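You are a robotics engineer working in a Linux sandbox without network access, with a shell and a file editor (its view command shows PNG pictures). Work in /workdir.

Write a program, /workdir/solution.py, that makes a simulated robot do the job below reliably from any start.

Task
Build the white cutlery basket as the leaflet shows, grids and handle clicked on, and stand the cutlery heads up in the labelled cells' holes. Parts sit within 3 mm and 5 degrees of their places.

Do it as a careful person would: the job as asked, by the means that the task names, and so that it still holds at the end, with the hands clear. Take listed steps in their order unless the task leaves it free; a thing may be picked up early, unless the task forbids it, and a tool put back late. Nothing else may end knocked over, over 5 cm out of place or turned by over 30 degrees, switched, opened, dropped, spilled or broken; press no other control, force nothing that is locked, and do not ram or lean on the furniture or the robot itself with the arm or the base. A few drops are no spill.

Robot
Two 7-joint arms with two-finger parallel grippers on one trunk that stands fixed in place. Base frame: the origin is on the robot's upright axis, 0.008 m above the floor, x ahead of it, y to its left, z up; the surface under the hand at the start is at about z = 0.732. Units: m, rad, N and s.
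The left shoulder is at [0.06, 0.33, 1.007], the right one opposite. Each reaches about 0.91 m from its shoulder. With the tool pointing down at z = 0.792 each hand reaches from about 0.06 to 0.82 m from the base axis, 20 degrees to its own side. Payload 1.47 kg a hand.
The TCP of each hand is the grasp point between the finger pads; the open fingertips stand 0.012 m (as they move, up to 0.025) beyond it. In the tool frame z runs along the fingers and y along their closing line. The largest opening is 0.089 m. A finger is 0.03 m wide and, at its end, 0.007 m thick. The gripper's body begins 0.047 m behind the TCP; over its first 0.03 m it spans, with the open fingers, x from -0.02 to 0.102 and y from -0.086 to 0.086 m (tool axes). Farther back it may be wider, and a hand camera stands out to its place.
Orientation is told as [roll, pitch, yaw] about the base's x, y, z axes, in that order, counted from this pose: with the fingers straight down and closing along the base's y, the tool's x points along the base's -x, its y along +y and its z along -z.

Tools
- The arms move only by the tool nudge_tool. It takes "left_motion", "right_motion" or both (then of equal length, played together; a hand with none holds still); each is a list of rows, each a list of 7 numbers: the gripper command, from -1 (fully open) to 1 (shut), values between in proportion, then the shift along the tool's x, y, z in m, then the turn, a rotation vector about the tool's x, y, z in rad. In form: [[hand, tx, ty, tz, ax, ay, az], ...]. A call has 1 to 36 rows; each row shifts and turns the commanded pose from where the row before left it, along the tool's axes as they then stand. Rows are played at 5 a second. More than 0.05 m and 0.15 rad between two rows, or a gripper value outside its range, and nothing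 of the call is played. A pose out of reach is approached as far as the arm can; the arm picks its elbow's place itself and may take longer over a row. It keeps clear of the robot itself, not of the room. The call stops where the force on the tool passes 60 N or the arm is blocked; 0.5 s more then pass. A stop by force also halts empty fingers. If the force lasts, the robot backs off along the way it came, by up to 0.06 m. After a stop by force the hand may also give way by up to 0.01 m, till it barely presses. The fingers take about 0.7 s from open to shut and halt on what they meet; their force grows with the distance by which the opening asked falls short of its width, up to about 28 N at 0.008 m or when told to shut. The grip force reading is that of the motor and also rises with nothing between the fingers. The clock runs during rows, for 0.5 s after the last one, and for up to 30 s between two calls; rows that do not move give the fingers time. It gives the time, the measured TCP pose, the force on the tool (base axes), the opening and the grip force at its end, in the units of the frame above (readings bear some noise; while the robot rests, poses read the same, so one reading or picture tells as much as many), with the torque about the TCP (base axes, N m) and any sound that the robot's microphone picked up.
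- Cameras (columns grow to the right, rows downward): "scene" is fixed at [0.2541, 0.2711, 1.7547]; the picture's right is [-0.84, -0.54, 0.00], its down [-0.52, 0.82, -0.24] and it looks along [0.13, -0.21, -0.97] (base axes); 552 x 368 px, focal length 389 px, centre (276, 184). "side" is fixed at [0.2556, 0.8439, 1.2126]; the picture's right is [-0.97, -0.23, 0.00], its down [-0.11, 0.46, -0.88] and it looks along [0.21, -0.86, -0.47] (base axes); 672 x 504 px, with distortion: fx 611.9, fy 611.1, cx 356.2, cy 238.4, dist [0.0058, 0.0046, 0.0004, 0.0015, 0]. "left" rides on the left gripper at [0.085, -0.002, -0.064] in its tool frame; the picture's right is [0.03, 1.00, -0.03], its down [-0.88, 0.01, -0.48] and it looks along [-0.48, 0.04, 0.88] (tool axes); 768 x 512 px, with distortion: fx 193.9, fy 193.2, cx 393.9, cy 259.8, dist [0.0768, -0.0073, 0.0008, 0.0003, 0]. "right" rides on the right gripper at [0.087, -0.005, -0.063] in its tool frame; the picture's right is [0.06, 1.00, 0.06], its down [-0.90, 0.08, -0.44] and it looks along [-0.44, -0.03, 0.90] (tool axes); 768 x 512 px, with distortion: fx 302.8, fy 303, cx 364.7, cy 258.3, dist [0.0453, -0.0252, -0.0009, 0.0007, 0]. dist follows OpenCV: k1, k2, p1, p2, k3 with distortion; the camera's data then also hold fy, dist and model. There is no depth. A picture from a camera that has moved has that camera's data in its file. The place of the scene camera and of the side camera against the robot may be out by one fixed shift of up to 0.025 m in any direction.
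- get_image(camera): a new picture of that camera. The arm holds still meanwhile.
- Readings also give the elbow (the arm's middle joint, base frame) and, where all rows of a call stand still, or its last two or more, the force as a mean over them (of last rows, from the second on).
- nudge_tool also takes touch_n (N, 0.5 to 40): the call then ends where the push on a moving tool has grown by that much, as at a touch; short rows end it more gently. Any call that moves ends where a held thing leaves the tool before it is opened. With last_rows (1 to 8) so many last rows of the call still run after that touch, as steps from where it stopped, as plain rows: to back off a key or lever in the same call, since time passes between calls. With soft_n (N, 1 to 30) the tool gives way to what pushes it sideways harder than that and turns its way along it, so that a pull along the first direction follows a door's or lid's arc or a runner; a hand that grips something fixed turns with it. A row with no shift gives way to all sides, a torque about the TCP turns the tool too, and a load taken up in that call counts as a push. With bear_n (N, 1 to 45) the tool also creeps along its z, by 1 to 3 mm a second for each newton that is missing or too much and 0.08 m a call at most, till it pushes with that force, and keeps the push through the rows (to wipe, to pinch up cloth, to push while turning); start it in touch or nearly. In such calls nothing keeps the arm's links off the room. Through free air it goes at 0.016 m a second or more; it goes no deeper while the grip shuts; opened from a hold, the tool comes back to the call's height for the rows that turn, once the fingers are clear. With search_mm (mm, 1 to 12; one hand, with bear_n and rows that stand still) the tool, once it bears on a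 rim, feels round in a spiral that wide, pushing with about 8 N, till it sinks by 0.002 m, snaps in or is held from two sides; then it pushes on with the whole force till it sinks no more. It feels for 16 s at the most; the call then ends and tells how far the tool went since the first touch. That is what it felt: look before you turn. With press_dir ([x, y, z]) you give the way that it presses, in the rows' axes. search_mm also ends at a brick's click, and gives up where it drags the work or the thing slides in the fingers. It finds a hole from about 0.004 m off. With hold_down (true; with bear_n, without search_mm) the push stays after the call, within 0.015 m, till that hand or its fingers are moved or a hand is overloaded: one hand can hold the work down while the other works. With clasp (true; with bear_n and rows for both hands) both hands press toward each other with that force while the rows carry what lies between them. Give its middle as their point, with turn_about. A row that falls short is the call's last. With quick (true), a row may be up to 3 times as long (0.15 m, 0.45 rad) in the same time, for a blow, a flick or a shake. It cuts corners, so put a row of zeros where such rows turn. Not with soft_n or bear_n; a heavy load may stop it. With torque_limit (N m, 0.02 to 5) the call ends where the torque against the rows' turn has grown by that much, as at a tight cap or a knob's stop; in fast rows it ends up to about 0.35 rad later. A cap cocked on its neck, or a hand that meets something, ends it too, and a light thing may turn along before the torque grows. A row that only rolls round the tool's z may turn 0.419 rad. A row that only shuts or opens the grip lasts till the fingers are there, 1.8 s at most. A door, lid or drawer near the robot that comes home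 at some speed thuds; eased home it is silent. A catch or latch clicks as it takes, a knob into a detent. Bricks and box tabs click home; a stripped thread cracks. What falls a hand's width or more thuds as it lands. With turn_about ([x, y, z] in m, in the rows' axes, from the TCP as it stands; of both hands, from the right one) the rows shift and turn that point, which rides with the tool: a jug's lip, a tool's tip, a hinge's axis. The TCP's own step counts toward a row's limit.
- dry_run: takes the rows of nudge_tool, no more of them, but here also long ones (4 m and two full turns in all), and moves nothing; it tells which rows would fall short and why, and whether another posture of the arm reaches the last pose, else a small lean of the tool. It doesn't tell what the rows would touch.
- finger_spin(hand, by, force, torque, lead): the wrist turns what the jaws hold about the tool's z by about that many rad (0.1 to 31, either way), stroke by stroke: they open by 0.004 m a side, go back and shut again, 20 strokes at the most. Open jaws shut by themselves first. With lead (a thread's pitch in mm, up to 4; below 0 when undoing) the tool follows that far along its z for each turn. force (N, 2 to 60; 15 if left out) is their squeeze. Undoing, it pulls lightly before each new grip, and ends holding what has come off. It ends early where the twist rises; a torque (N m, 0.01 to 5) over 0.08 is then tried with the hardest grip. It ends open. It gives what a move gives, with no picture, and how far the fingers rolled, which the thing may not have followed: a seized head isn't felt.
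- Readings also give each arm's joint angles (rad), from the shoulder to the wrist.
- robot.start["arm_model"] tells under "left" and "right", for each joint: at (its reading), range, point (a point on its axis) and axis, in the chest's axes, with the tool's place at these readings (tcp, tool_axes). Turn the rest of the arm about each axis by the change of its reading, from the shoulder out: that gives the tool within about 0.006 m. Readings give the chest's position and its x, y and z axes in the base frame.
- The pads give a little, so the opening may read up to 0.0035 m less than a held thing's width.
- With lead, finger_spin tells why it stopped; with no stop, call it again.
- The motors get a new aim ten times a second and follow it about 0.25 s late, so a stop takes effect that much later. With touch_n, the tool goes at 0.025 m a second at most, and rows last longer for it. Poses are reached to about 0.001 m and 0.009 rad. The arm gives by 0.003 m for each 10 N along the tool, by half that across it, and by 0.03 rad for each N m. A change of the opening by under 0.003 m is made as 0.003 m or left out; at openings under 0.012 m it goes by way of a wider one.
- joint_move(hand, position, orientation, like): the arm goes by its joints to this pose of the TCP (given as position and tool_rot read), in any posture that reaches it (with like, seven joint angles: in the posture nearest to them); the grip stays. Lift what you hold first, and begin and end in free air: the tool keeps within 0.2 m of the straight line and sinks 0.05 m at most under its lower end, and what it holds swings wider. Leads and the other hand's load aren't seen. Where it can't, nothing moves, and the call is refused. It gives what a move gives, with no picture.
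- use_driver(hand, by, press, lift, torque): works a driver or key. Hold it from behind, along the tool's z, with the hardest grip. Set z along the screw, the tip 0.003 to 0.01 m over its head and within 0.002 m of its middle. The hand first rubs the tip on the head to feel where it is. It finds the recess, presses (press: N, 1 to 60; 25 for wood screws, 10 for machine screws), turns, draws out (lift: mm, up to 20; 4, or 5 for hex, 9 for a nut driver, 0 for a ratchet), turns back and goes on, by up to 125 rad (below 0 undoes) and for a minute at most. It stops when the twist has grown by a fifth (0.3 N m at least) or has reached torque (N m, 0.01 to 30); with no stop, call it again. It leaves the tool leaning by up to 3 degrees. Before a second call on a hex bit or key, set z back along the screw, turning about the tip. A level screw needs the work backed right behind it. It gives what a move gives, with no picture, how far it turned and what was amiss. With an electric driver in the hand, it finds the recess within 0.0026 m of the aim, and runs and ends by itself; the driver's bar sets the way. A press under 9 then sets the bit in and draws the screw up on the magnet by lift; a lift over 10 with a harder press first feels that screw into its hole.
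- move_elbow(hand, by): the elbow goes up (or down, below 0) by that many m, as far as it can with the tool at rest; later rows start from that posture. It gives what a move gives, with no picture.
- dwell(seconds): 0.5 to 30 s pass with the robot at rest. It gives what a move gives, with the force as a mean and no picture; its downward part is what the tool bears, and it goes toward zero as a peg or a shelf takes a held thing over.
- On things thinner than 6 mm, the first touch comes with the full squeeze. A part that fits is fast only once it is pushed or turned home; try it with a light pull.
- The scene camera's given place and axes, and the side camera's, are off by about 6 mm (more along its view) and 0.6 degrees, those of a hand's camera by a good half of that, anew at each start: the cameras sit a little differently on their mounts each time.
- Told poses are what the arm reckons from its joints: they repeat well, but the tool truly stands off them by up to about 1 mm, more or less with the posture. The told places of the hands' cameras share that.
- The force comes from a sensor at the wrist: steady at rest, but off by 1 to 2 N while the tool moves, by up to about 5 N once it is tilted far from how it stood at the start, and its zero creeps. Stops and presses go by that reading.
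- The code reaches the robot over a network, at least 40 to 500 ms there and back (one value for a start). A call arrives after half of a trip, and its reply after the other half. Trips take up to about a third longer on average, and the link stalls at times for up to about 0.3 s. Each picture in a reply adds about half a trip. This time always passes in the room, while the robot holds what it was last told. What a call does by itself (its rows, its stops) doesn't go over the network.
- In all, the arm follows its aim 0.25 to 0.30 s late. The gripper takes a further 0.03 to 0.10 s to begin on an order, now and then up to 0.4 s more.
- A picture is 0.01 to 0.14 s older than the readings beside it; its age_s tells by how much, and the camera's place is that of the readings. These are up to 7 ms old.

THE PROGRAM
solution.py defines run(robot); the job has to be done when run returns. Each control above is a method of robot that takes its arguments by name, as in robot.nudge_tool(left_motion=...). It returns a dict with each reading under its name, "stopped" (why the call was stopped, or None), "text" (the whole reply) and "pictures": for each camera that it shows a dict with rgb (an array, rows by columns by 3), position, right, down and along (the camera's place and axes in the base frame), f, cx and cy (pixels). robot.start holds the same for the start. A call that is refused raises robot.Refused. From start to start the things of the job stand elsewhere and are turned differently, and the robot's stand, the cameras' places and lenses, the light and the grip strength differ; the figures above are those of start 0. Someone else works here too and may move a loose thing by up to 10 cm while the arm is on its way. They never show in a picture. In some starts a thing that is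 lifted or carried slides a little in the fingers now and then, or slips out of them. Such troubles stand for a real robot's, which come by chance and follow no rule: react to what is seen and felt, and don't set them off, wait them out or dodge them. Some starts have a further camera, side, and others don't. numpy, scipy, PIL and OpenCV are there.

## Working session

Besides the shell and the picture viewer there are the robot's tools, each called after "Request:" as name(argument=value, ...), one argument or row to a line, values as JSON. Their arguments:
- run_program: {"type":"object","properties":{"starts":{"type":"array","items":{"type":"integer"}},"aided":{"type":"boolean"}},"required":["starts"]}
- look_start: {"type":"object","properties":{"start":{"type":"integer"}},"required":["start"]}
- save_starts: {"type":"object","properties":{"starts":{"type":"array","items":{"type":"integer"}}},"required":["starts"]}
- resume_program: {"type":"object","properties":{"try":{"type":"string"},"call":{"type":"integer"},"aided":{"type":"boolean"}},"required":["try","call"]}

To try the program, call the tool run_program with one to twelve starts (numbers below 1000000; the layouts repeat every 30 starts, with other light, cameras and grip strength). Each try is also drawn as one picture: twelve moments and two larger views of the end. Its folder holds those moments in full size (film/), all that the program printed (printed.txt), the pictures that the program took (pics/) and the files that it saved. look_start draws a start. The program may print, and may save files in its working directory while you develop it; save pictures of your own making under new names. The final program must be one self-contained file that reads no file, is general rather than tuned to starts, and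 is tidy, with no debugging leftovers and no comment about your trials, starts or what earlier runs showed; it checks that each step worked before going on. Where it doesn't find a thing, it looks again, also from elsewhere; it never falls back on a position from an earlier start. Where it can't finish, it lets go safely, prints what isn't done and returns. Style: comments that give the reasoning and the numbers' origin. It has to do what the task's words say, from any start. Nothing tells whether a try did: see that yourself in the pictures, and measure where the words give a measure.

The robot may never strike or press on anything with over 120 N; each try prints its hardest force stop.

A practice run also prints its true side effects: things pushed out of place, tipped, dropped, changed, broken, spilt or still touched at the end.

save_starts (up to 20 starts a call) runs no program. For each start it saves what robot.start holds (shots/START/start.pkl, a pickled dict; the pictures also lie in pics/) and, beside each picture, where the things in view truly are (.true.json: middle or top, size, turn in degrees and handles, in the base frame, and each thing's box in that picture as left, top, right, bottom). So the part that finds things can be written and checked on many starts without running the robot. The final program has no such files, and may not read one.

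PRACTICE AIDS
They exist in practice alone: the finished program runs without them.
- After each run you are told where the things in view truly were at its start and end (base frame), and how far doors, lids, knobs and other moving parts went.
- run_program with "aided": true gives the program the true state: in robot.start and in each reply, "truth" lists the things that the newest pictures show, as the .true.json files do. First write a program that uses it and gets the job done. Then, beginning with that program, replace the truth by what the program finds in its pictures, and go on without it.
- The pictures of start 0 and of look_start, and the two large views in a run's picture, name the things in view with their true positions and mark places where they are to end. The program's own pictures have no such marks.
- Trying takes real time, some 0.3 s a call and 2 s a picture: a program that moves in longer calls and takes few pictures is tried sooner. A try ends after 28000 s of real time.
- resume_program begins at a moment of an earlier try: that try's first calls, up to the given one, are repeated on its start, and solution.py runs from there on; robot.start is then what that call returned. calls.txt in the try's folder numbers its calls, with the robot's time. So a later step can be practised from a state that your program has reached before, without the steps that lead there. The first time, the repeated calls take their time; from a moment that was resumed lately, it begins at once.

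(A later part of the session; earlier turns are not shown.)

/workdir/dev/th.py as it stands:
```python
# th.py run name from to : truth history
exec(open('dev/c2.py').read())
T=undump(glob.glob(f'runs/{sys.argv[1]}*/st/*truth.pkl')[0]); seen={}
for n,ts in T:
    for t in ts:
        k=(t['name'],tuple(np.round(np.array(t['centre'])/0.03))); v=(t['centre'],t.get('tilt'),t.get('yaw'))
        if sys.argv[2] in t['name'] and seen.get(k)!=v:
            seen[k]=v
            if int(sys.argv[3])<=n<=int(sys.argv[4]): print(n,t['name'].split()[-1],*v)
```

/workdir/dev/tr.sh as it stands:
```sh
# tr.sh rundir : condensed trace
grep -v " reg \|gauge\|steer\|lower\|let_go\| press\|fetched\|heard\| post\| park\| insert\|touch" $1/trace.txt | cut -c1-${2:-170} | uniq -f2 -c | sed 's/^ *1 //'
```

View /workdir/runs/051_start343/film.png

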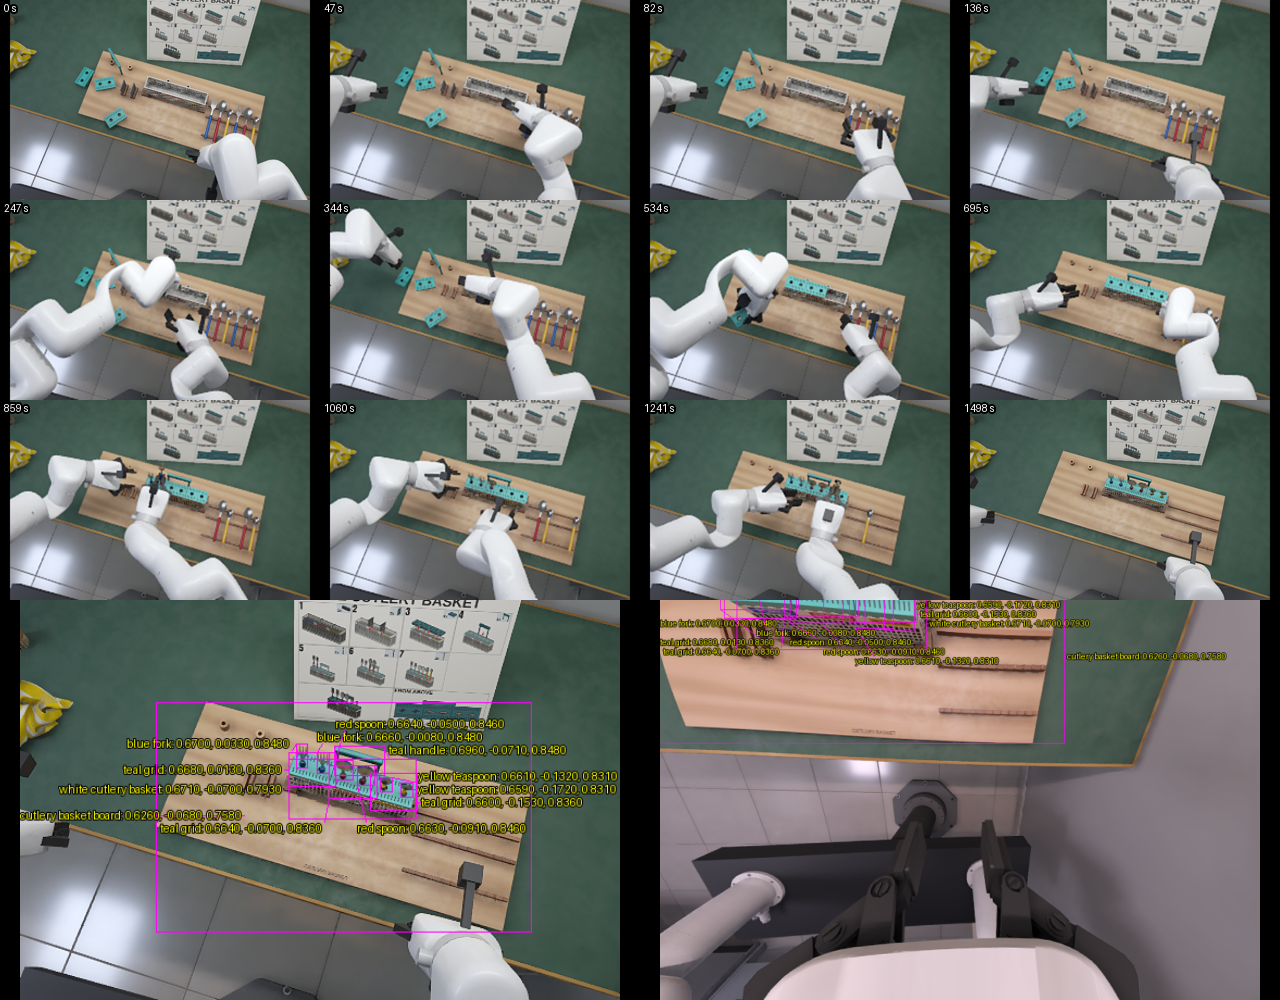

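Request:
run_program(
  starts=[333,336,337,338,340,341,342,345,346,347],
  aided=true,
)

```text
start 333: the program ran to its end; ended at 1540 s after 781 calls; force stops 0; side effects: none; picture: runs/052_start333/film.png
truly, at the start (base frame, m): grey divider middle [0.416, 0.282, 0.781], turned -85.0 degrees; grey divider middle [0.42, 0.239, 0.781], turned -85.0 degrees; blue fork middle [0.435, -0.111, 0.759], turned -85.0 degrees; blue fork middle [0.444, -0.222, 0.759], turned -85.0 degrees; red spoon middle [0.445, -0.26, 0.759], turned -85.0 degrees; red spoon middle [0.436, -0.148, 0.759], turned -85.0 degrees; yellow teaspoon middle [0.424, -0.186, 0.759], turned -85.0 degrees; yellow teaspoon middle [0.447, -0.299, 0.759], turned -86.0 degrees; teal grid middle [0.318, 0.407, 0.751], turned -84.0 degrees; teal grid middle [0.305, -0.006, 0.751], turned 128.0 degrees; teal grid middle [0.415, 0.42, 0.751], turned 39.0 degrees; teal handle middle [0.52, 0.358, 0.793], turned -176.0 degrees; white cutlery basket middle [0.481, 0.066, 0.784], turned -85.0 degrees; cutlery basket board middle [0.434, 0.062, 0.747], turned -85.0 degrees; basket leaflet middle [0.744, 0.015, 0.863], turned -83.0 degrees
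truly, at the end (base frame, m): grey divider middle [0.47, 0.108, 0.785], turned -85.0 degrees; grey divider middle [0.477, 0.021, 0.785], turned -85.0 degrees; blue fork middle [0.465, 0.173, 0.841], turned -85.0 degrees; blue fork middle [0.47, 0.132, 0.841], turned -85.0 degrees; red spoon middle [0.471, 0.087, 0.839], turned -85.0 degrees; red spoon middle [0.477, 0.044, 0.839], turned -85.0 degrees; yellow teaspoon middle [0.479, 0.0, 0.824], turned -85.0 degrees; yellow teaspoon middle [0.482, -0.042, 0.824], turned -85.0 degrees; teal grid middle [0.474, 0.065, 0.829], turned 95.0 degrees; teal grid middle [0.481, -0.022, 0.829], turned -85.0 degrees; teal grid middle [0.467, 0.152, 0.829], turned 95.0 degrees; teal handle middle [0.508, 0.068, 0.841], turned 95.0 degrees; white cutlery basket middle [0.481, 0.066, 0.784], turned -85.0 degrees
The basket is built and the cutlery stands in it.

start 336: the program ran to its end; ended at 1437 s after 869 calls; force stops 0; side effects: none; picture: runs/052_start336/film.png
truly, at the start (base frame, m): grey divider middle [0.514, 0.272, 0.795], turned -90.0 degrees; grey divider middle [0.514, 0.228, 0.795], turned -90.0 degrees; blue fork middle [0.503, -0.119, 0.773], turned -90.0 degrees; blue fork middle [0.504, -0.23, 0.773], turned -90.0 degrees; red spoon middle [0.503, -0.267, 0.773], turned -90.0 degrees; red spoon middle [0.502, -0.156, 0.773], turned -90.0 degrees; yellow teaspoon middle [0.487, -0.193, 0.773], turned -90.0 degrees; yellow teaspoon middle [0.488, -0.304, 0.773], turned -90.0 degrees; teal grid middle [0.451, 0.321, 0.765], turned -49.0 degrees; teal grid middle [0.395, 0.067, 0.765], turned 159.0 degrees; teal grid middle [0.555, 0.41, 0.765], turned 32.0 degrees; teal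 handle middle [0.62, 0.342, 0.806], turned 152.0 degrees; white cutlery basket middle [0.562, 0.052, 0.798], turned -90.0 degrees; cutlery basket board middle [0.515, 0.052, 0.761], turned -90.0 degrees
truly, at the end (base frame, m): grey divider middle [0.555, 0.008, 0.799], turned 90.0 degrees; grey divider middle [0.554, 0.095, 0.799], turned -90.0 degrees; blue fork middle [0.555, 0.158, 0.854], turned -90.0 degrees; blue fork middle [0.555, 0.117, 0.854], turned -90.0 degrees; red spoon middle [0.554, 0.03, 0.852], turned -90.0 degrees; red spoon middle [0.554, 0.072, 0.852], turned -90.0 degrees; yellow teaspoon middle [0.555, -0.014, 0.837], turned -90.0 degrees; yellow teaspoon middle [0.556, -0.055, 0.837], turned -90.0 degrees; teal grid middle [0.555, 0.052, 0.842], turned -90.0 degrees; teal grid middle [0.554, 0.138, 0.842], turned 90.0 degrees; teal grid middle [0.555, -0.034, 0.842], turned 90.0 degrees; teal handle middle [0.588, 0.052, 0.854], turned 91.0 degrees
Trying again: a divider is no longer where it was.
Trying again: the divider is no longer where it was.
The basket is built and the cutlery stands in it.

start 337: the program ran to its end; ended at 1289 s after 777 calls; force stops 0; side effects: none; picture: runs/052_start337/film.png
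truly, at the start (base frame, m): grey divider middle [0.528, 0.217, 0.794], turned -97.0 degrees; grey divider middle [0.523, 0.189, 0.794], turned -94.0 degrees; blue fork middle [0.485, -0.139, 0.773], turned -94.0 degrees; blue fork middle [0.477, -0.244, 0.773], turned -94.0 degrees; red spoon middle [0.473, -0.279, 0.773], turned -94.0 degrees; red spoon middle [0.481, -0.174, 0.773], turned -94.0 degrees; yellow teaspoon middle [0.464, -0.208, 0.773], turned -94.0 degrees; yellow teaspoon middle [0.468, -0.315, 0.773], turned -96.0 degrees; teal grid middle [0.422, 0.407, 0.762], turned 103.0 degrees; teal grid middle [0.413, 0.253, 0.765], turned 106.0 degrees; teal grid middle [0.552, 0.316, 0.765], turned 66.0 degrees; teal handle middle [0.622, 0.27, 0.805], turned -134.0 degrees; white cutlery basket middle [0.554, 0.018, 0.796], turned -94.0 degrees; cutlery basket board middle [0.51, 0.022, 0.762], turned -94.0 degrees
truly, at the end (base frame, m): grey divider middle [0.545, -0.022, 0.798], turned -94.0 degrees; grey divider middle [0.551, 0.06, 0.798], turned -94.0 degrees; blue fork middle [0.556, 0.12, 0.85], turned -94.0 degrees; blue fork middle [0.554, 0.081, 0.85], turned -94.0 degrees; red spoon middle [0.546, -0.002, 0.848], turned -94.0 degrees; red spoon middle [0.549, 0.04, 0.848], turned -94.0 degrees; yellow teaspoon middle [0.542, -0.043, 0.834], turned -95.0 degrees; yellow teaspoon middle [0.541, -0.081, 0.834], turned -94.0 degrees; teal grid middle [0.554, 0.101, 0.838], turned 86.0 degrees; teal grid middle [0.548, 0.019, 0.838], turned 86.0 degrees; teal grid middle [0.541, -0.063, 0.838], turned -94.0 degrees; teal handle middle [0.579, 0.017, 0.85], turned -94.0 degrees; white cutlery basket middle [0.554, 0.019, 0.796], turned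 -94.0 degrees; cutlery basket board middle [0.51, 0.022, 0.762], turned -94.0 degrees
The basket is built and the cutlery stands in it.

start 338: the program ran to its end; ended at 1240 s after 780 calls; force stops 0; side effects: none; picture: runs/052_start338/film.png
truly, at the start (base frame, m): grey divider middle [0.435, 0.181, 0.783], turned -94.0 degrees; grey divider middle [0.432, 0.14, 0.783], turned -94.0 degrees; blue fork middle [0.396, -0.191, 0.762], turned -94.0 degrees; blue fork middle [0.389, -0.297, 0.762], turned -94.0 degrees; red spoon middle [0.384, -0.332, 0.762], turned -94.0 degrees; red spoon middle [0.392, -0.226, 0.762], turned -94.0 degrees; yellow teaspoon middle [0.375, -0.261, 0.762], turned -94.0 degrees; yellow teaspoon middle [0.367, -0.367, 0.762], turned -94.0 degrees; teal grid middle [0.364, 0.314, 0.754], turned -175.0 degrees; teal grid middle [0.29, 0.119, 0.754], turned -66.0 degrees; teal grid middle [0.471, 0.289, 0.754], turned 166.0 degrees; teal handle middle [0.525, 0.224, 0.793], turned -179.0 degrees; white cutlery basket middle [0.464, -0.032, 0.785], turned -94.0 degrees; cutlery basket board middle [0.42, -0.029, 0.75], turned -94.0 degrees; basket leaflet middle [0.736, 0.0, 0.867], turned -101.0 degrees
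truly, at the end (base frame, m): grey divider middle [0.454, -0.073, 0.786], turned 86.0 degrees; grey divider middle [0.461, 0.009, 0.786], turned 86.0 degrees; blue fork middle [0.465, 0.07, 0.839], turned -94.0 degrees; blue fork middle [0.464, 0.029, 0.839], turned -94.0 degrees; red spoon middle [0.456, -0.052, 0.837], turned -94.0 degrees; red spoon middle [0.458, -0.012, 0.837], turned -94.0 degrees; yellow teaspoon middle [0.45, -0.132, 0.823], turned -94.0 degrees; yellow teaspoon middle [0.453, -0.096, 0.823], turned -94.0 degrees; teal grid middle [0.458, -0.032, 0.828], turned -94.0 degrees; teal grid middle [0.464, 0.05, 0.828], turned -94.0 degrees; teal grid middle [0.452, -0.114, 0.828], turned 86.0 degrees; teal handle middle [0.49, -0.034, 0.839], turned -94.0 degrees; white cutlery basket middle [0.465, -0.033, 0.785], turned -94.0 degrees; cutlery basket board middle [0.42, -0.029, 0.75], turned -94.0 degrees
The basket is built and the cutlery stands in it.

start 340: the program ran to its end; ended at 1366 s after 780 calls; force stops 0; side effects: none; picture: runs/052_start340/film.png
truly, at the start (base frame, m): grey divider middle [0.519, 0.19, 0.786], turned -94.0 degrees; grey divider middle [0.516, 0.146, 0.786], turned -94.0 degrees; blue fork middle [0.476, -0.198, 0.764], turned -94.0 degrees; blue fork middle [0.467, -0.309, 0.764], turned -94.0 degrees; red spoon middle [0.462, -0.346, 0.764], turned -94.0 degrees; red spoon middle [0.471, -0.235, 0.764], turned -94.0 degrees; yellow teaspoon middle [0.443, -0.269, 0.764], turned -94.0 degrees; yellow teaspoon middle [0.445, -0.381, 0.764], turned -94.0 degrees; teal grid middle [0.396, 0.272, 0.756], turned -139.0 degrees; teal grid middle [0.417, 0.103, 0.756], turned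 124.0 degrees; teal grid middle [0.508, 0.329, 0.756], turned -114.0 degrees; teal handle middle [0.625, 0.213, 0.797], turned 116.0 degrees; white cutlery basket middle [0.548, -0.033, 0.789], turned -94.0 degrees; cutlery basket board middle [0.502, -0.03, 0.752], turned -94.0 degrees
truly, at the end (base frame, m): grey divider middle [0.543, 0.01, 0.79], turned 86.0 degrees; grey divider middle [0.537, -0.076, 0.79], turned 86.0 degrees; blue fork middle [0.55, 0.073, 0.845], turned -94.0 degrees; blue fork middle [0.547, 0.032, 0.845], turned -94.0 degrees; red spoon middle [0.543, -0.013, 0.843], turned -94.0 degrees; red spoon middle [0.538, -0.055, 0.843], turned -95.0 degrees; yellow teaspoon middle [0.532, -0.138, 0.828], turned -94.0 degrees; yellow teaspoon middle [0.535, -0.098, 0.828], turned -95.0 degrees; teal grid middle [0.541, -0.033, 0.833], turned -94.0 degrees; teal grid middle [0.547, 0.053, 0.833], turned -95.0 degrees; teal grid middle [0.534, -0.119, 0.833], turned -94.0 degrees; teal handle middle [0.574, -0.036, 0.845], turned -95.0 degrees; white cutlery basket middle [0.548, -0.034, 0.789], turned -94.0 degrees; cutlery basket board middle [0.502, -0.03, 0.752], turned -94.0 degrees
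The basket is built and the cutlery stands in it.

start 341: the program ran to its end; ended at 1733 s after 861 calls; force stops 0; side effects: none; picture: runs/052_start341/film.png
truly, at the start (base frame, m): grey divider middle [0.44, 0.363, 0.795], turned -85.0 degrees; grey divider middle [0.444, 0.319, 0.795], turned -85.0 degrees; blue fork middle [0.461, -0.035, 0.772], turned -85.0 degrees; blue fork middle [0.471, -0.148, 0.772], turned -85.0 degrees; red spoon middle [0.472, -0.186, 0.772], turned -85.0 degrees; red spoon middle [0.462, -0.073, 0.772], turned -85.0 degrees; yellow teaspoon middle [0.433, -0.111, 0.77], turned -85.0 degrees; yellow teaspoon middle [0.46, -0.224, 0.772], turned -85.0 degrees; teal grid middle [0.327, 0.494, 0.764], turned 131.0 degrees; teal grid middle [0.302, 0.285, 0.764], turned -83.0 degrees; teal grid middle [0.46, 0.433, 0.764], turned -9.0 degrees; teal handle middle [0.563, 0.407, 0.806], turned -118.0 degrees; white cutlery basket middle [0.506, 0.143, 0.797], turned -85.0 degrees; cutlery basket board middle [0.459, 0.139, 0.76], turned -85.0 degrees
truly, at the end (base frame, m): grey divider middle [0.503, 0.098, 0.799], turned 95.0 degrees; grey divider middle [0.496, 0.186, 0.799], turned -85.0 degrees; blue fork middle [0.491, 0.251, 0.855], turned -85.0 degrees; blue fork middle [0.495, 0.208, 0.855], turned -85.0 degrees; red spoon middle [0.502, 0.121, 0.853], turned -85.0 degrees; red spoon middle [0.497, 0.165, 0.853], turned -85.0 degrees; yellow teaspoon middle [0.509, 0.034, 0.837], turned -85.0 degrees; yellow teaspoon middle [0.507, 0.076, 0.837], turned -85.0 degrees; teal grid middle [0.492, 0.23, 0.842], turned 95.0 degrees; teal grid middle [0.507, 0.055, 0.842], turned -85.0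 degrees; teal grid middle [0.5, 0.142, 0.842], turned 95.0 degrees; teal handle middle [0.533, 0.145, 0.855], turned 95.0 degrees; white cutlery basket middle [0.507, 0.143, 0.797], turned -85.0 degrees; cutlery basket board middle [0.46, 0.139, 0.76], turned -85.0 degrees
Trying again: the fork is not to be seen in the fingers.
The basket is built and the cutlery stands in it.

start 342: the program ran to its end; ended at 1510 s after 877 calls; force stops 1, the hardest at 60 N; side effects: none; picture: runs/052_start342/film.png
truly, at the start (base frame, m): grey divider middle [0.583, 0.19, 0.778], turned -86.0 degrees; grey divider middle [0.571, 0.145, 0.778], turned -86.0 degrees; blue fork middle [0.596, -0.182, 0.758], turned -86.0 degrees; blue fork middle [0.603, -0.287, 0.758], turned -86.0 degrees; red spoon middle [0.603, -0.322, 0.758], turned -86.0 degrees; red spoon middle [0.596, -0.217, 0.758], turned -86.0 degrees; yellow teaspoon middle [0.584, -0.253, 0.758], turned -86.0 degrees; yellow teaspoon middle [0.591, -0.359, 0.758], turned -86.0 degrees; teal grid middle [0.462, 0.025, 0.75], turned -99.0 degrees; teal grid middle [0.452, 0.298, 0.75], turned -52.0 degrees; teal grid middle [0.584, 0.333, 0.75], turned 124.0 degrees; teal handle middle [0.674, 0.223, 0.789], turned 151.0 degrees; white cutlery basket middle [0.641, -0.016, 0.781], turned -86.0 degrees; cutlery basket board middle [0.597, -0.019, 0.746], turned -86.0 degrees
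truly, at the end (base frame, m): grey divider middle [0.632, 0.024, 0.782], turned 94.0 degrees; grey divider middle [0.637, -0.058, 0.782], turned -86.0 degrees; blue fork middle [0.63, 0.084, 0.834], turned -86.0 degrees; blue fork middle [0.632, 0.045, 0.834], turned -86.0 degrees; red spoon middle [0.633, 0.004, 0.832], turned -86.0 degrees; red spoon middle [0.637, -0.036, 0.832], turned -86.0 degrees; yellow teaspoon middle [0.641, -0.118, 0.818], turned -86.0 degrees; yellow teaspoon middle [0.639, -0.078, 0.818], turned -86.0 degrees; teal grid middle [0.64, -0.098, 0.823], turned 94.0 degrees; teal grid middle [0.635, -0.017, 0.823], turned -86.0 degrees; teal grid middle [0.629, 0.065, 0.823], turned 94.0 degrees; teal handle middle [0.666, -0.014, 0.834], turned 94.0 degrees
Trying again: the divider left the left hand.
The basket is built and the cutlery stands in it.

start 345: the program ran to its end; ended at 2682 s after 1354 calls; force stops 1, the hardest at 62 N; side effects: none; picture: runs/052_start345/film.png
truly, at the start (base frame, m): grey divider middle [0.53, 0.212, 0.789], turned -95.0 degrees; grey divider middle [0.526, 0.17, 0.789], turned -95.0 degrees; blue fork middle [0.484, -0.161, 0.768], turned -95.0 degrees; blue fork middle [0.474, -0.267, 0.768], turned -95.0 degrees; red spoon middle [0.469, -0.302, 0.768], turned -95.0 degrees; red spoon middle [0.479, -0.196, 0.768], turned -95.0 degrees; yellow teaspoon middle [0.452, -0.229, 0.768], turned -96.0 degrees; yellow teaspoon middle [0.452, -0.337, 0.768], turned -95.0 degrees; teal grid middle [0.371, 0.257, 0.756], turned -91.0 degrees; teal grid middle [0.381, 0.157, 0.76], turned -60.0 degrees; teal grid middle [0.554, 0.31, 0.76], turned -69.0 degrees; teal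 handle middle [0.641, 0.229, 0.8], turned -163.0 degrees; white cutlery basket middle [0.555, -0.003, 0.791], turned -95.0 degrees; cutlery basket board middle [0.511, 0.001, 0.756], turned -95.0 degrees; basket leaflet middle [0.839, -0.089, 0.873], turned -102.0 degrees
truly, at the end (base frame, m): grey divider middle [0.549, -0.047, 0.793], turned -95.0 degrees; grey divider middle [0.555, 0.036, 0.793], turned 85.0 degrees; blue fork middle [0.563, 0.096, 0.845], turned -95.0 degrees; blue fork middle [0.559, 0.057, 0.845], turned -95.0 degrees; red spoon middle [0.554, 0.015, 0.844], turned -95.0 degrees; red spoon middle [0.55, -0.025, 0.844], turned -95.0 degrees; yellow teaspoon middle [0.546, -0.068, 0.829], turned -95.0 degrees; yellow teaspoon middle [0.543, -0.108, 0.829], turned -95.0 degrees; teal grid middle [0.545, -0.088, 0.834], turned -95.0 degrees; teal grid middle [0.552, -0.005, 0.835], turned -96.0 degrees; teal grid middle [0.56, 0.077, 0.834], turned 85.0 degrees; teal handle middle [0.584, -0.008, 0.845], turned -95.0 degrees; white cutlery basket middle [0.559, -0.006, 0.791], turned -95.0 degrees; cutlery basket board middle [0.515, -0.001, 0.756], turned -95.0 degrees
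Trying again: the grid left the left hand.
Trying again: the grid is not in its place.
Trying again: the grid is not in its place.
Trying again: the grid is not in its place.
Trying again: the grid is not in its place.
Trying again: the grid is not in its place.
Trying again: the grid is not in its place.
Trying again: the grid is no longer where it was.
Not done: a grid is in its place but was not heard to click.

start 346: the program ran to its end; ended at 1427 s after 897 calls; force stops 0; side effects: none; picture: runs/052_start346/film.png
truly, at the start (base frame, m): grey divider middle [0.551, 0.175, 0.784], turned -101.0 degrees; grey divider middle [0.538, 0.145, 0.784], turned -104.0 degrees; blue fork middle [0.467, -0.187, 0.764], turned -101.0 degrees; blue fork middle [0.446, -0.29, 0.764], turned -101.0 degrees; red spoon middle [0.437, -0.324, 0.764], turned -101.0 degrees; red spoon middle [0.458, -0.221, 0.764], turned -101.0 degrees; yellow teaspoon middle [0.428, -0.251, 0.764], turned -100.0 degrees; yellow teaspoon middle [0.416, -0.356, 0.764], turned -101.0 degrees; teal grid middle [0.428, 0.27, 0.756], turned 61.0 degrees; teal grid middle [0.455, 0.102, 0.756], turned -153.0 degrees; teal grid middle [0.566, 0.333, 0.753], turned -14.0 degrees; teal handle middle [0.664, 0.222, 0.795], turned -93.0 degrees; white cutlery basket middle [0.553, -0.039, 0.787], turned -101.0 degrees; cutlery basket board middle [0.51, -0.03, 0.752], turned -101.0 degrees
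truly, at the end (base frame, m): grey divider middle [0.538, -0.078, 0.788], turned 79.0 degrees; grey divider middle [0.554, 0.003, 0.788], turned 79.0 degrees; blue fork middle [0.568, 0.06, 0.84], turned -101.0 degrees; blue fork middle [0.561, 0.025, 0.84], turned -101.0 degrees; red spoon middle [0.544, -0.057, 0.838], turned -101.0 degrees; red spoon middle [0.551, -0.019, 0.838], turned -101.0 degrees; yellow teaspoon middle [0.535, -0.097, 0.824], turned -102.0 degrees; yellow teaspoon middle [0.526, -0.135, 0.824], turned -101.0 degrees; teal grid middle [0.563, 0.043, 0.829], turned -101.0 degrees; teal grid middle [0.547, -0.037, 0.829], turned 79.0 degrees; teal grid middle [0.531, -0.118, 0.829], turned -101.0 degrees; teal handle middle [0.578, -0.044, 0.84], turned -101.0 degrees; white cutlery basket middle [0.554, -0.039, 0.787], turned -101.0 degrees; cutlery basket board middle [0.51, -0.03, 0.752], turned -101.0 degrees
Trying again: the grid is no longer where it was.
Not done: a fork was not seen to stand upright; a teaspoon was not seen to stand upright.

start 347: the program ran to its end; ended at 1440 s after 814 calls; force stops 0; side effects: none; picture: runs/052_start347/film.png
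truly, at the start (base frame, m): grey divider middle [0.412, 0.223, 0.779], turned -89.0 degrees; grey divider middle [0.413, 0.181, 0.779], turned -89.0 degrees; blue fork middle [0.408, -0.155, 0.758], turned -89.0 degrees; blue fork middle [0.41, -0.262, 0.758], turned -89.0 degrees; red spoon middle [0.409, -0.298, 0.758], turned -89.0 degrees; red spoon middle [0.407, -0.191, 0.758], turned -89.0 degrees; yellow teaspoon middle [0.393, -0.227, 0.758], turned -89.0 degrees; yellow teaspoon middle [0.381, -0.346, 0.758], turned -82.0 degrees; teal grid middle [0.273, 0.362, 0.75], turned -23.0 degrees; teal grid middle [0.298, 0.079, 0.75], turned -80.0 degrees; teal grid middle [0.435, 0.361, 0.75], turned -35.0 degrees; teal handle middle [0.5, 0.288, 0.79], turned 4.0 degrees; white cutlery basket middle [0.462, 0.012, 0.782], turned -89.0 degrees; cutlery basket board middle [0.417, 0.011, 0.746], turned -89.0 degrees; basket leaflet middle [0.73, 0.043, 0.863], turned -85.0 degrees
truly, at the end (base frame, m): grey divider middle [0.454, 0.053, 0.783], turned -89.0 degrees; grey divider middle [0.456, -0.03, 0.783], turned 91.0 degrees; blue fork middle [0.454, 0.113, 0.836], turned -88.0 degrees; blue fork middle [0.452, 0.075, 0.836], turned -88.0 degrees; red spoon middle [0.457, -0.007, 0.834], turned -88.0 degrees; red spoon middle [0.455, 0.032, 0.834], turned -88.0 degrees; yellow teaspoon middle [0.456, -0.091, 0.82], turned -89.0 degrees; yellow teaspoon middle [0.456, -0.051, 0.82], turned -89.0 degrees; teal grid middle [0.457, -0.072, 0.825], turned -89.0 degrees; teal grid middle [0.453, 0.095, 0.825], turned 91.0 degrees; teal grid middle [0.455, 0.011, 0.825], turned -89.0 degrees; teal handle middle [0.487, 0.012, 0.836], turned 91.0 degrees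; white cutlery basket middle [0.462, 0.011, 0.782], turned -89.0 degrees; cutlery basket board middle [0.417, 0.011, 0.746], turned -89.0 degrees
The basket is built and the cutlery stands in it.
```

```bash
cd /workdir; bash dev/tr.sh runs/052_start345 200 | awk '$1>=200 && $1<=1010' | head -90
```

```text
222 426s locate grid [-0.3  0.2  0.6] [-0.4  0.4 -0. ] 95:165/82:134 ('true', 0, 0) cpu 0.23
222 426s  finish left 0.0 0 cpu 0.04
239 460s push_home grid True
241 460s locate grid [-0.3 -0.3 -0.4] [-0.5  0.1  0.3] 91:141/74:106 ('true', 0, 0) cpu 0.25
241 460s PLAN grid left cost 0.0 at [-181.9  143.8    0.3] tilt0 yaw30 open 78.53 to [ 0.   0.  73.5] tilt0 yaw-5 h 0.0 cpu 0.14
267 514s TROUBLE the grid left the left hand teal 92:157/73:120;
271 520s locate grid [-0.7 -3.4  2.3] [-3.1  0.4 -0. ] 94:159/83:167 ('true', 3, 0) cpu 0.25
271 520s  finish left 0.0 0 cpu 0.04
291 567s push_home grid False
293 567s locate grid [ 0.1 -3.7  2. ] [-3.6  0.   0.2] 87:159/76:138 ('true', 3, 0) cpu 0.23
293 567s  finish left 0.0 0 cpu 0.03
311 608s push_home grid False
313 608s locate grid [ 0.2 -3.8  2. ] [-3.6  0.1  0.2] 90:159/79:138 ('true', 3, 0) cpu 0.26
313 608s  finish left 1.05 0 cpu 0.04
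331 649s push_home grid False
333 649s locate grid [ 0.2 -3.7  2.1] [-3.5  0.2  0.1] 89:134/83:156 ('true', 3, 0) cpu 0.27
333 649s TROUBLE the grid is not in its place teal 89:134/82:156; teal 89:134/83:156;
335 649s locate grid [ 0.2 -3.7  2.1] [-3.4  0.2  0.1] 88:134/84:157 ('true', 3, 0) cpu 0.28
335 649s  finish left 1.05 0 cpu 0.04
354 693s push_home grid False
356 693s locate grid [ 0.2 -3.9  2.1] [-3.6  0.   0.1] 92:175/77:136 ('true', 3, 0) cpu 0.31
356 693s  finish left 0.0 0 cpu 0.04
374 734s push_home grid False
376 734s locate grid [ 0.2 -4.   2. ] [-3.6  0.1  0.2] 90:158/85:138 ('true', 3, 0) cpu 0.3
376 734s  finish left 1.05 0 cpu 0.04
394 775s push_home grid False
396 775s locate grid [ 0.3 -3.6  2.2] [-3.4  0.1 -0. ] 90:134/86:158 ('true', 3, 0) cpu 0.27
396 775s TROUBLE the grid is not in its place teal 90:134/86:158; teal 89:134/86:158;
398 775s locate grid [ 0.2 -3.6  2.1] [-3.5  0.1  0. ] 89:134/87:158 ('true', 3, 0) cpu 0.27
398 775s  finish left 1.05 0 cpu 0.04
417 820s push_home grid False
419 820s locate grid [ 0.3 -3.9  2.2] [-3.4  0.  -0. ] 92:174/78:135 ('true', 3, 0) cpu 0.26
419 820s  finish left 2.09 0 cpu 0.04
445 875s push_home grid False
447 875s locate grid [ 0.4 -4.   2.1] [-3.2 -0.5  0.2] 94:90/78:87 ('true', 3, 0) cpu 0.26
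447 875s  finish right 2.09 0 cpu 0.07
471 929s push_home grid False
473 929s locate grid [-0.  -3.1  2.3] [-3.3  0.1 -0.2] 85:70/76:178 ('true', 3, 0) cpu 0.29
473 929s TROUBLE the grid is not in its place teal 85:70/76:178; teal 30:85/54:178;
475 929s locate grid [-0.  -3.1  2.3] [-3.3  0.1 -0.1] 85:70/76:178 ('true', 3, 0) cpu 0.3
475 929s  finish left 0.0 0 cpu 0.04
499 985s push_home grid False
501 985s locate grid [ 0.5 -3.2  2.2] [-3.  -0.2 -0.1] 90:158/78:101 ('true', 3, 0) cpu 0.28
501 985s  finish left 1.05 0 cpu 0.04
519 1026s push_home grid False
521 1026s locate grid [ 0.5 -3.2  2.3] [-3.  -0.3 -0.2] 90:135/82:101 ('true', 3, 0) cpu 0.27
521 1026s  finish left 1.05 0 cpu 0.04
538 1064s !! nudge_tool {'stopped': 'stopped in row 8 (left hand): the force on the tool passed its limit at 62 N (the readings are from after the stop); the commanded pose is now the measured one'}
540 1067s push_home grid False
542 1067s locate grid [ 0.4 -3.3  2.2] [-3.1 -0.  -0.3] 93:175/75:89 ('true', 3, 0) cpu 0.28
542 1067s TROUBLE the grid is not in its place teal 93:175/75:89; teal 92:175/75:89;
544 1067s locate grid [ 0.4 -3.3  2.2] [-3.1 -0.  -0.2] 93:175/74:89 ('true', 3, 0) cpu 0.29
544 1067s  finish left 2.09 0 cpu 0.04
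563 1112s push_home grid False
565 1112s locate grid [ 0.3 -3.2  2.1] [-3.3 -0.5  0.2] 93:90/78:87 ('true', 3, 0) cpu 0.26
565 1112s  finish right 2.09 0 cpu 0.07
588 1164s push_home grid False
590 1164s locate grid [ 0.2 -2.4  2.7] [-2.8  0.2 -0. ] 90:68/74:178 ('true', 3, 0) cpu 0.26
590 1164s  finish left 3.14 0 cpu 0.04
616 1220s push_home grid False
618 1220s locate grid [ 0.5 -3.3  2.2] [-2.9 -0.5  0.1] 90:72/86:88 ('true', 3, 0) cpu 0.26
618 1220s TROUBLE the grid is not in its place teal 90:72/86:88; teal 90:72/86:88;
620 1220s locate grid [ 0.5 -3.3  2. ] [-3.  -0.4  0.1] 90:72/84:88 ('true', 3, 0) cpu 0.28
620 1220s  finish left 0.0 0 cpu 0.04
640 1267s push_home grid False
642 1267s locate grid [ 0.5 -3.4  2.2] [-3.2 -0.1  0. ] 87:158/79:100 ('true', 3, 0) cpu 0.26
642 1267s  finish left 1.05 0 cpu 0.04
660 1309s push_home grid False
662 1309s locate grid [ 0.5 -3.4  2.2] [-3.2 -0.1 -0. ] 90:134/83:102 ('true', 3, 0) cpu 0.26
662 1309s  finish left 1.05 0 cpu 0.04
681 1352s push_home grid False
683 1352s locate grid [ 0.4 -3.7  2.2] [-3.1 -0.1 -0.1] 92:175/79:88 ('true', 3, 0) cpu 0.25
683 1352s TROUBLE the grid is not in its place teal 92:175/79:88; teal 92:175/78:88;
685 1352s locate grid [ 0.4 -3.7  2.2] [-3.2 -0.  -0.1] 93:175/78:88 ('true', 3, 0) cpu 0.23
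685 1352s  finish left 2.09 0 cpu 0.04
704 1398s push_home grid False
706 1398s locate grid [ 0.4 -3.4  2. ] [-3.3 -0.2  0.2] 94:91/84:87 ('true', 3, 0) cpu 0.22
706 1398s  finish right 2.09 0 cpu 0.06
731 1452s push_home grid False
733 1452s locate grid [ 0.1 -2.4  2.7] [-2.7  0.2 -0.2] 90:67/77:178 ('true', 3, 0) cpu 0.26
733 1452s  finish left 3.14 0 cpu 0.04
759 1510s push_home grid False
761 1510s locate grid [ 0.5 -3.1  1.9] [-3.  -0.4  0.1] 92:70/83:88 ('true', 3, 0) cpu 0.27
761 1510s PLAN grid left cost 0.31 at [-201.7  245.2   -2.9] tilt18 yaw179 open 66.53 to [  0.  -82.7  73.5] tilt0 yaw175 h 0.0 cpu 1.52
777 1544s TROUBLE the grid is no longer where it was teal 89:142/8:176; teal 11:175;
807 1594s search 4 {'grid': 1} -> 12 cpu 1.72
807 1594s PLAN grid left cost 0.31 at [-221.8  295.1   -3.9] tilt11 yaw145 open 78.53 to [  0.  -82.7  73.5] tilt0 yaw175 h 0.0 cpu 1.48
862 1705s locate grid [0.2 0.  0.3] [1.3 0.5 0.4] 83:129/78:132 ('true', 0, 0) cpu 0.32
862 1705s PLAN handle left cost 0.0 at [ 66.9 240.9   0. ] tilt0 yaw-73 open 39.16 to [32.1  0.  45.8] tilt0 yaw-5 h 0.0 cpu 0.15
900 1778s locate handle [-0.6 -0.  -0.8] [-0.6  0.6 -0.2] 84:80/92:124 ('true', 0, 0) cpu 0.38
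```

```bash
cd /workdir && awk '($1>=205 && $1<=222) || ($1>=255 && $1<=272) || ($1>=284 && $1<=291) || ($1>=840 && $1<=862)' runs/052_start345/trace.txt | grep -v " reg " | cut -c1-260; python3 - <<'E'
import cv2,numpy as np
a=[cv2.imread('/workdir/runs/052_start345/im/%s.png'%n) for n in ('270_left','271_right')]
cv2.imwrite('/tmp/a.png',np.hstack([cv2.resize(a[0][130:400,240:560],None,fx=2,fy=2),cv2.resize(a[1][100:370,200:520],None,fx=2,fy=2)]))
E
```

```text
205 390s gauge [ 0.11 -0.08 14.87] r[-0.2 -0.2 -0.2] F[0.2 0.1 0. ] gap50.4 slid [-1.2 -0.5  1.4] [-0.8 -0.2 -0.1] 93:156/71:97 1 cpu 0.22
206 394s  steer [ 0.11 -0.08 14.77] r[-0.2 -0.2 -0.2] F[0.2 0.2 0.1] gap50.4 
208 402s  lower [ 0.07 -0.13  0.57] r[ 0.1 -0.1 -0. ] F[0.3 0.1 2. ] gap50.4 True
209 403s  lower [ 0.07 -0.13  0.47] r[ 0.1 -0.1 -0. ] F[0.  0.2 3. ] gap50.4 True
217 419s  press 3.5[-2.  1.  7.] 3.4[-2.  2. 12.] 3.4[-2.  2. 16.] 3.3[ 0.  1. 19.] 3.2[-2.  2. 23.] 2.9[-2.  2. 27.] -2.0[ 1.  0. 19.] -1.7[0. 0. 1.]
220 426s  let_go [-0.58 -0.26 -4.71] r[ 0.2  1.3 -0. ] F[0.2 0.2 0.3] gap60.8 
220 426s  insert [-0.58 -0.26 -4.71] r[ 0.2  1.3 -0. ] F[0.2 0.2 0.3] gap60.8 False
222 426s locate grid [-0.3  0.2  0.6] [-0.4  0.4 -0. ] 95:165/82:134 ('true', 0, 0) cpu 0.23
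222 426s  finish left 0.0 0 cpu 0.04
258 495s fetched gap 50.4/50.5 t 95:118 [-0.1  0.7 -0. ]; t 96:149 ; t 91:164 [-0.  -0.1 -0.1]; t 96:123 ; t 97:190 [-0.1  0.1 -0.4];
265 507s gauge [ 0.53  0.12 24.73] r[-0.3 -0.2  0.4] F[0.2 0.4 0. ] gap50.4 slid [-0.   0.1  0.4] [-0.2 -0.2 -0.3] 92:157/73:120 1 cpu 0.21
266 510s  steer [ 0.22  0.4  15.13] r[ 0.1 -0.2 -0.1] F[0.  0.3 0.1] gap50.4 
267 514s TROUBLE the grid left the left hand teal 92:157/73:120;
271 520s locate grid [-0.7 -3.4  2.3] [-3.1  0.4 -0. ] 94:159/83:167 ('true', 3, 0) cpu 0.25
271 520s  finish left 0.0 0 cpu 0.04
290 565s  press 6.8[-1.  0.  4.] 6.7[-1.  1.  8.] 6.6[-1.  0. 12.] 6.5[-3.  2. 16.] 6.5[-2.  2. 19.] 6.4[-1.  1. 22.] 6.4[-1.  1. 26.] 6.4[-1.  1. 26.] 6.4[-0.  1. 26.] 6.4[-0.  1. 26.] 6.4[-0.  1. 26.] 7.0[-0.  0.  2.]
291 567s push_home grid False
840 1660s gauge [-1.3   2.52 16.29] r[ 4.   5.8 -0.1] F[-0.3  0.7 -1.4] gap50.4 slid [-1.   0.1  1. ] [ 0.1  1.6 -0.2] 78:139/68:145 43 cpu 1.4
841 1665s  steer [-0.07  0.01 14.9 ] r[ 0.2  0.2 -0.1] F[-0.6  0.8 -1.4] gap50.4 
843 1665s gauge [-0.1  -0.2  14.53] r[-0.   0.3 -0.2] F[-0.6  0.8 -1.4] gap50.4 slid [-1.2  0.1  1.3] [ 0.2  1.4 -0.1] 78:138/62:142 43 cpu 1.5
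844 1670s  steer [ 0.   -0.19 14.53] r[-0.   0.3 -0.2] F[-0.5  0.9 -1.4] gap50.4 
846 1678s  lower [0.35 0.39 1.93] r[ 0.1 -0.1 -0. ] F[-1.   1.2 -1.2] gap50.4 False
847 1679s  lower [0.26 0.29 1.83] r[ 0.1 -0.1 -0. ] F[-1.   1.2 -0.8] gap50.4 False
856 1696s !! nudge_tool {'heard': 'snap'}
857 1698s  press 4.5[-2.  2.  4.] 4.2[-1.  1.  7.] 4.1[-2.  2. 10.] 4.0[-3.  3. 14.] 4.0[-2.  2. 17.] 3.9[-1.  1. 20.] 3.8[-1.  0. 23.] 3.5[-2.  2. 27.] -2.0[ 0. -1. 19.]* -1.9[ 1. -0.  0.]*
860 1705s  let_go [ 0.3   0.46 -4.85] r[1.  1.3 0.2] F[-0.2  1.1 -1.6] gap61.1 
860 1705s  insert [ 0.3   0.46 -4.85] r[1.  1.3 0.2] F[-0.2  1.1 -1.6] gap61.1 True
862 1705s locate grid [0.2 0.  0.3] [1.3 0.5 0.4] 83:129/78:132 ('true', 0, 0) cpu 0.32
862 1705s PLAN handle left cost 0.0 at [ 66.9 240.9   0. ] tilt0 yaw-73 open 39.16 to [32.1  0.  45.8] tilt0 yaw-5 h 0.0 cpu 0.15
```

View /tmp/a.png

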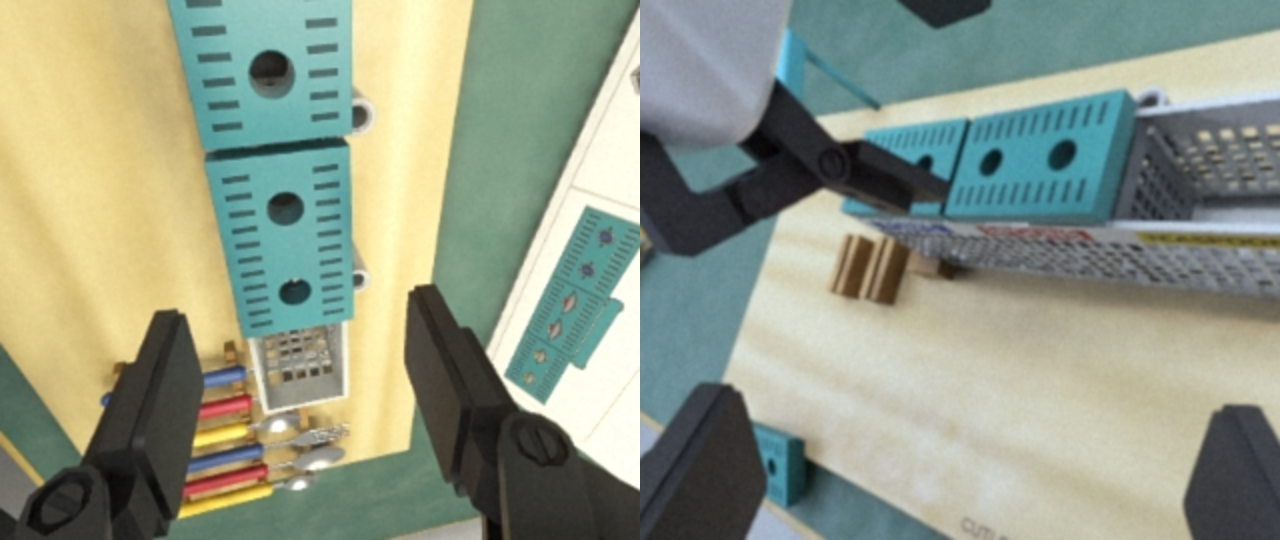

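```bash
cd /workdir && bash dev/tr.sh runs/052_start346 170 | awk '$1>=380' | grep -v "PLAN\|finish"; python3 dev/th.py 052_start346 'blue fork' 380 900 | cut -c1-100 | tail -32
```

```text
407 618s locate fork [-0.1 -0.2 -0.5] [ -0.   -0.2 -13.8] 82:54/75:72 ('true', 0, -19) cpu 1.79
425 650s square True [2.8]
427 650s locate fork [ 0.6 -1.1 -0.9] [0.4 1.5 1. ] 86:56/80:71 ('true', 0, 0) cpu 1.81
471 727s locate fork [ 0.3  2.2 -3.6] [ 1.4  0.1 56.6] 50:58/74:70 ('true', 0, 1) cpu 1.91
495 768s square True [2.8]
497 768s locate fork [-0.2  1.8 -2.8] [-0.2  0.5 -2.2] 64:57/76:69 ('true', 0, 0) cpu 1.97
546 850s locate spoon [ 0.6 -1.   0.1] [-0.1 -0.6  1. ] 58:62/52:53/81:57 ('true', 0, 1) cpu 6.16
573 896s square True [5.3]
575 896s locate spoon [-0.9 -0.8  0.8] [ 0.1 -0.8  0.4] 80:73 ('true', 0, 0) cpu 1.52
615 965s locate spoon [ 0.9 -0.1 -0.1] [-0.1 -2.8  6.2] 77:62/76:78 ('true', 1, 4) cpu 2.31
644 1015s square True [5.3]
646 1015s locate spoon [ 0.4 -0.8 -0.5] [-0.5 -0.5  1.2] 78:71 ('true', 0, 0) cpu 1.38
692 1087s locate teaspoon [1.  0.1 1.3] [ 0.5  0.1 -2.3] 62:39/72:45 ('true', 1, 3) cpu 2.2
719 1132s square True [5.3]
721 1132s locate teaspoon [ 0.6  0.2 -0.6] [ 0.2 -1.6 -0.9] 85:50 ('true', 1, -1) cpu 1.32
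764 1200s locate teaspoon [-0.1 -0.1 -0.3] [ -0.9  -2.2 -51.5] 73:31/57:43 ('true', 1, -49) cpu 2.37
782 1233s square True [5.3]
784 1233s locate teaspoon [-0.9  1.4 -2.3] [ 0.1 -1.   0.9] 54:27/82:50 ('true', 1, 1) cpu 2.26
800 1255s locate fork [ 1.1 -1.6 -2.8] [  0.    0.7 -17.5] 72:58/66:26 ('true', 0, 1) cpu 1.79
800 1255s locate fork [ 1.2  0.7 -1.1] [-0.5 -0.  -6.4] 81:58/71:58 ('true', 0, 1) cpu 1.84
800 1255s locate spoon [ 0.2 -1.6 -0.7] [-0.2 -0.6 -0.4] 81:62/78:69 ('true', 0, 1) cpu 2.41
800 1255s locate spoon [ 0.6  0.2 -0.7] [ 0.6 -0.7 -0. ] 84:61/75:69 ('true', 0, 1) cpu 2.4
800 1255s locate teaspoon [ 0.6  0.1 -1. ] [ 0.4 -0.5 -4.5] 61:38/77:44 ('true', 1, 0) cpu 2.23
800 1255s locate teaspoon [-0.4  0.9  0.3] [-0.2 -2.3 -0.5] 63:39/71:44 ('true', 1, 1) cpu 2.33
802 1255s locate fork [ 1.4 -1.6 -2.2] [  0.    0.2 -16.5] 66:58/70:24 ('true', 0, 1) cpu 1.95
823 1304s square True [2.8]
825 1304s locate fork [ 0.9 -1.3 -0.7] [ 0.3  0.6 -1.2] 81:66/29:24 ('true', 0, 0) cpu 1.89
841 1325s locate fork [ 1.2 -1.3 -2.8] [  0.1   0.8 -18.6] 68:59/52:26 ('true', 0, 1) cpu 1.9
841 1325s locate fork [ 1.3  0.8 -1.3] [-0.5 -0.2 -4.9] 82:57/74:57 ('true', 0, 1) cpu 1.94
841 1325s locate spoon [ 0.4 -1.5 -0.6] [-0.2 -0.8 -0.4] 83:62/79:69 ('true', 0, 1) cpu 2.41
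841 1325s locate spoon [ 0.7 -0.1 -0.6] [ 0.4 -0.8 -0.1] 83:61/72:69 ('true', 0, 1) cpu 2.26
841 1325s locate teaspoon [ 0.  -0.1 -0.6] [ 0.2 -0.9  2.2] 58:38/77:45 ('true', 1, 0) cpu 2.13
841 1325s locate teaspoon [-0.2  0.8  0.4] [-0.6 -2.6 -0.8] 67:39/66:44 ('true', 1, 1) cpu 2.24
843 1325s locate fork [ 1.1 -1.5 -1. ] [ 0.1  0.5 -8.1] 76:59/46:23 ('true', 0, 1) cpu 1.86
865 1375s square True [2.8]
867 1375s locate fork [ 0.6 -1.2 -0.5] [ 0.3  0.4 -0.8] 81:68/32:25 ('true', 0, 0) cpu 1.86
883 1396s locate fork [ 1.2 -1.5 -2. ] [ -0.1   0.4 -12.9] 67:58/55:24 ('true', 0, 0) cpu 1.94
883 1396s locate fork [ 1.3  0.8 -1.1] [-0.5 -0.1 -4.3] 85:58/72:57 ('true', 0, 0) cpu 2.0
883 1396s locate spoon [ 0.4 -1.3 -0.6] [-0.  -0.8 -0.4] 81:62/81:69 ('true', 0, 0) cpu 2.34
883 1396s locate spoon [ 0.8  0.3 -0.4] [ 0.7 -0.9  0. ] 81:61/84:69 ('true', 0, 0) cpu 2.36
883 1396s locate teaspoon [-0.  -0.2 -0.5] [ 0.  -0.8  2.5] 54:38/76:45 ('true', 1, -1) cpu 2.25
883 1396s locate teaspoon [-0.4  0.3  0.6] [-1.9 -0.2 25.4] 63:36/55:46 ('true', 1, 0) cpu 2.15
897 1427s end 186.8
390 fork [0.427, -0.196, 0.873] 90 -101.0
391 fork [0.425, -0.189, 0.885] 85 -102.0
392 fork [0.449, -0.18, 0.904] 72 -106.0
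393 fork [0.488, -0.15, 0.932] 52 -112.0
394 fork [0.518, -0.082, 0.97] 27 -113.0
395 fork [0.516, 0.023, 1.014] 0 -102.0
396 fork [0.516, 0.024, 1.014] 0 -102.0
397 fork [0.566, 0.063, 0.942] 0 -102.0
400 fork [0.567, 0.062, 0.93] 0 -102.0
401 fork [0.567, 0.062, 0.91] 0 -102.0
402 fork [0.567, 0.062, 0.878] 0 -102.0
404 fork [0.567, 0.062, 0.84] 0 -120.0
419 fork [0.568, 0.061, 0.84] 0 -101.0
421 fork [0.568, 0.06, 0.84] 0 -101.0
453 fork [0.446, -0.29, 0.789] 90 -101.0
454 fork [0.446, -0.291, 0.911] 90 -101.0
455 fork [0.444, -0.297, 0.891] 87 -105.0
456 fork [0.474, -0.29, 0.897] 72 -114.0
457 fork [0.52, -0.242, 0.925] 50 -125.0
458 fork [0.552, -0.14, 0.959] 24 -122.0
459 fork [0.539, 0.002, 0.983] 0 -103.0
461 fork [0.559, 0.023, 0.942] 0 -103.0
464 fork [0.559, 0.023, 0.93] 0 -103.0
465 fork [0.559, 0.023, 0.91] 0 -103.0
466 fork [0.559, 0.023, 0.878] 1 -103.0
468 fork [0.56, 0.024, 0.84] 1 -100.0
469 fork [0.56, 0.025, 0.84] 0 -100.0
483 fork [0.561, 0.025, 0.84] 0 -101.0
485 fork [0.56, 0.024, 0.84] 0 -101.0
486 fork [0.561, 0.025, 0.84] 0 -101.0
812 fork [0.568, 0.06, 0.84] 0 -102.0
814 fork [0.568, 0.06, 0.84] 0 -101.0
```

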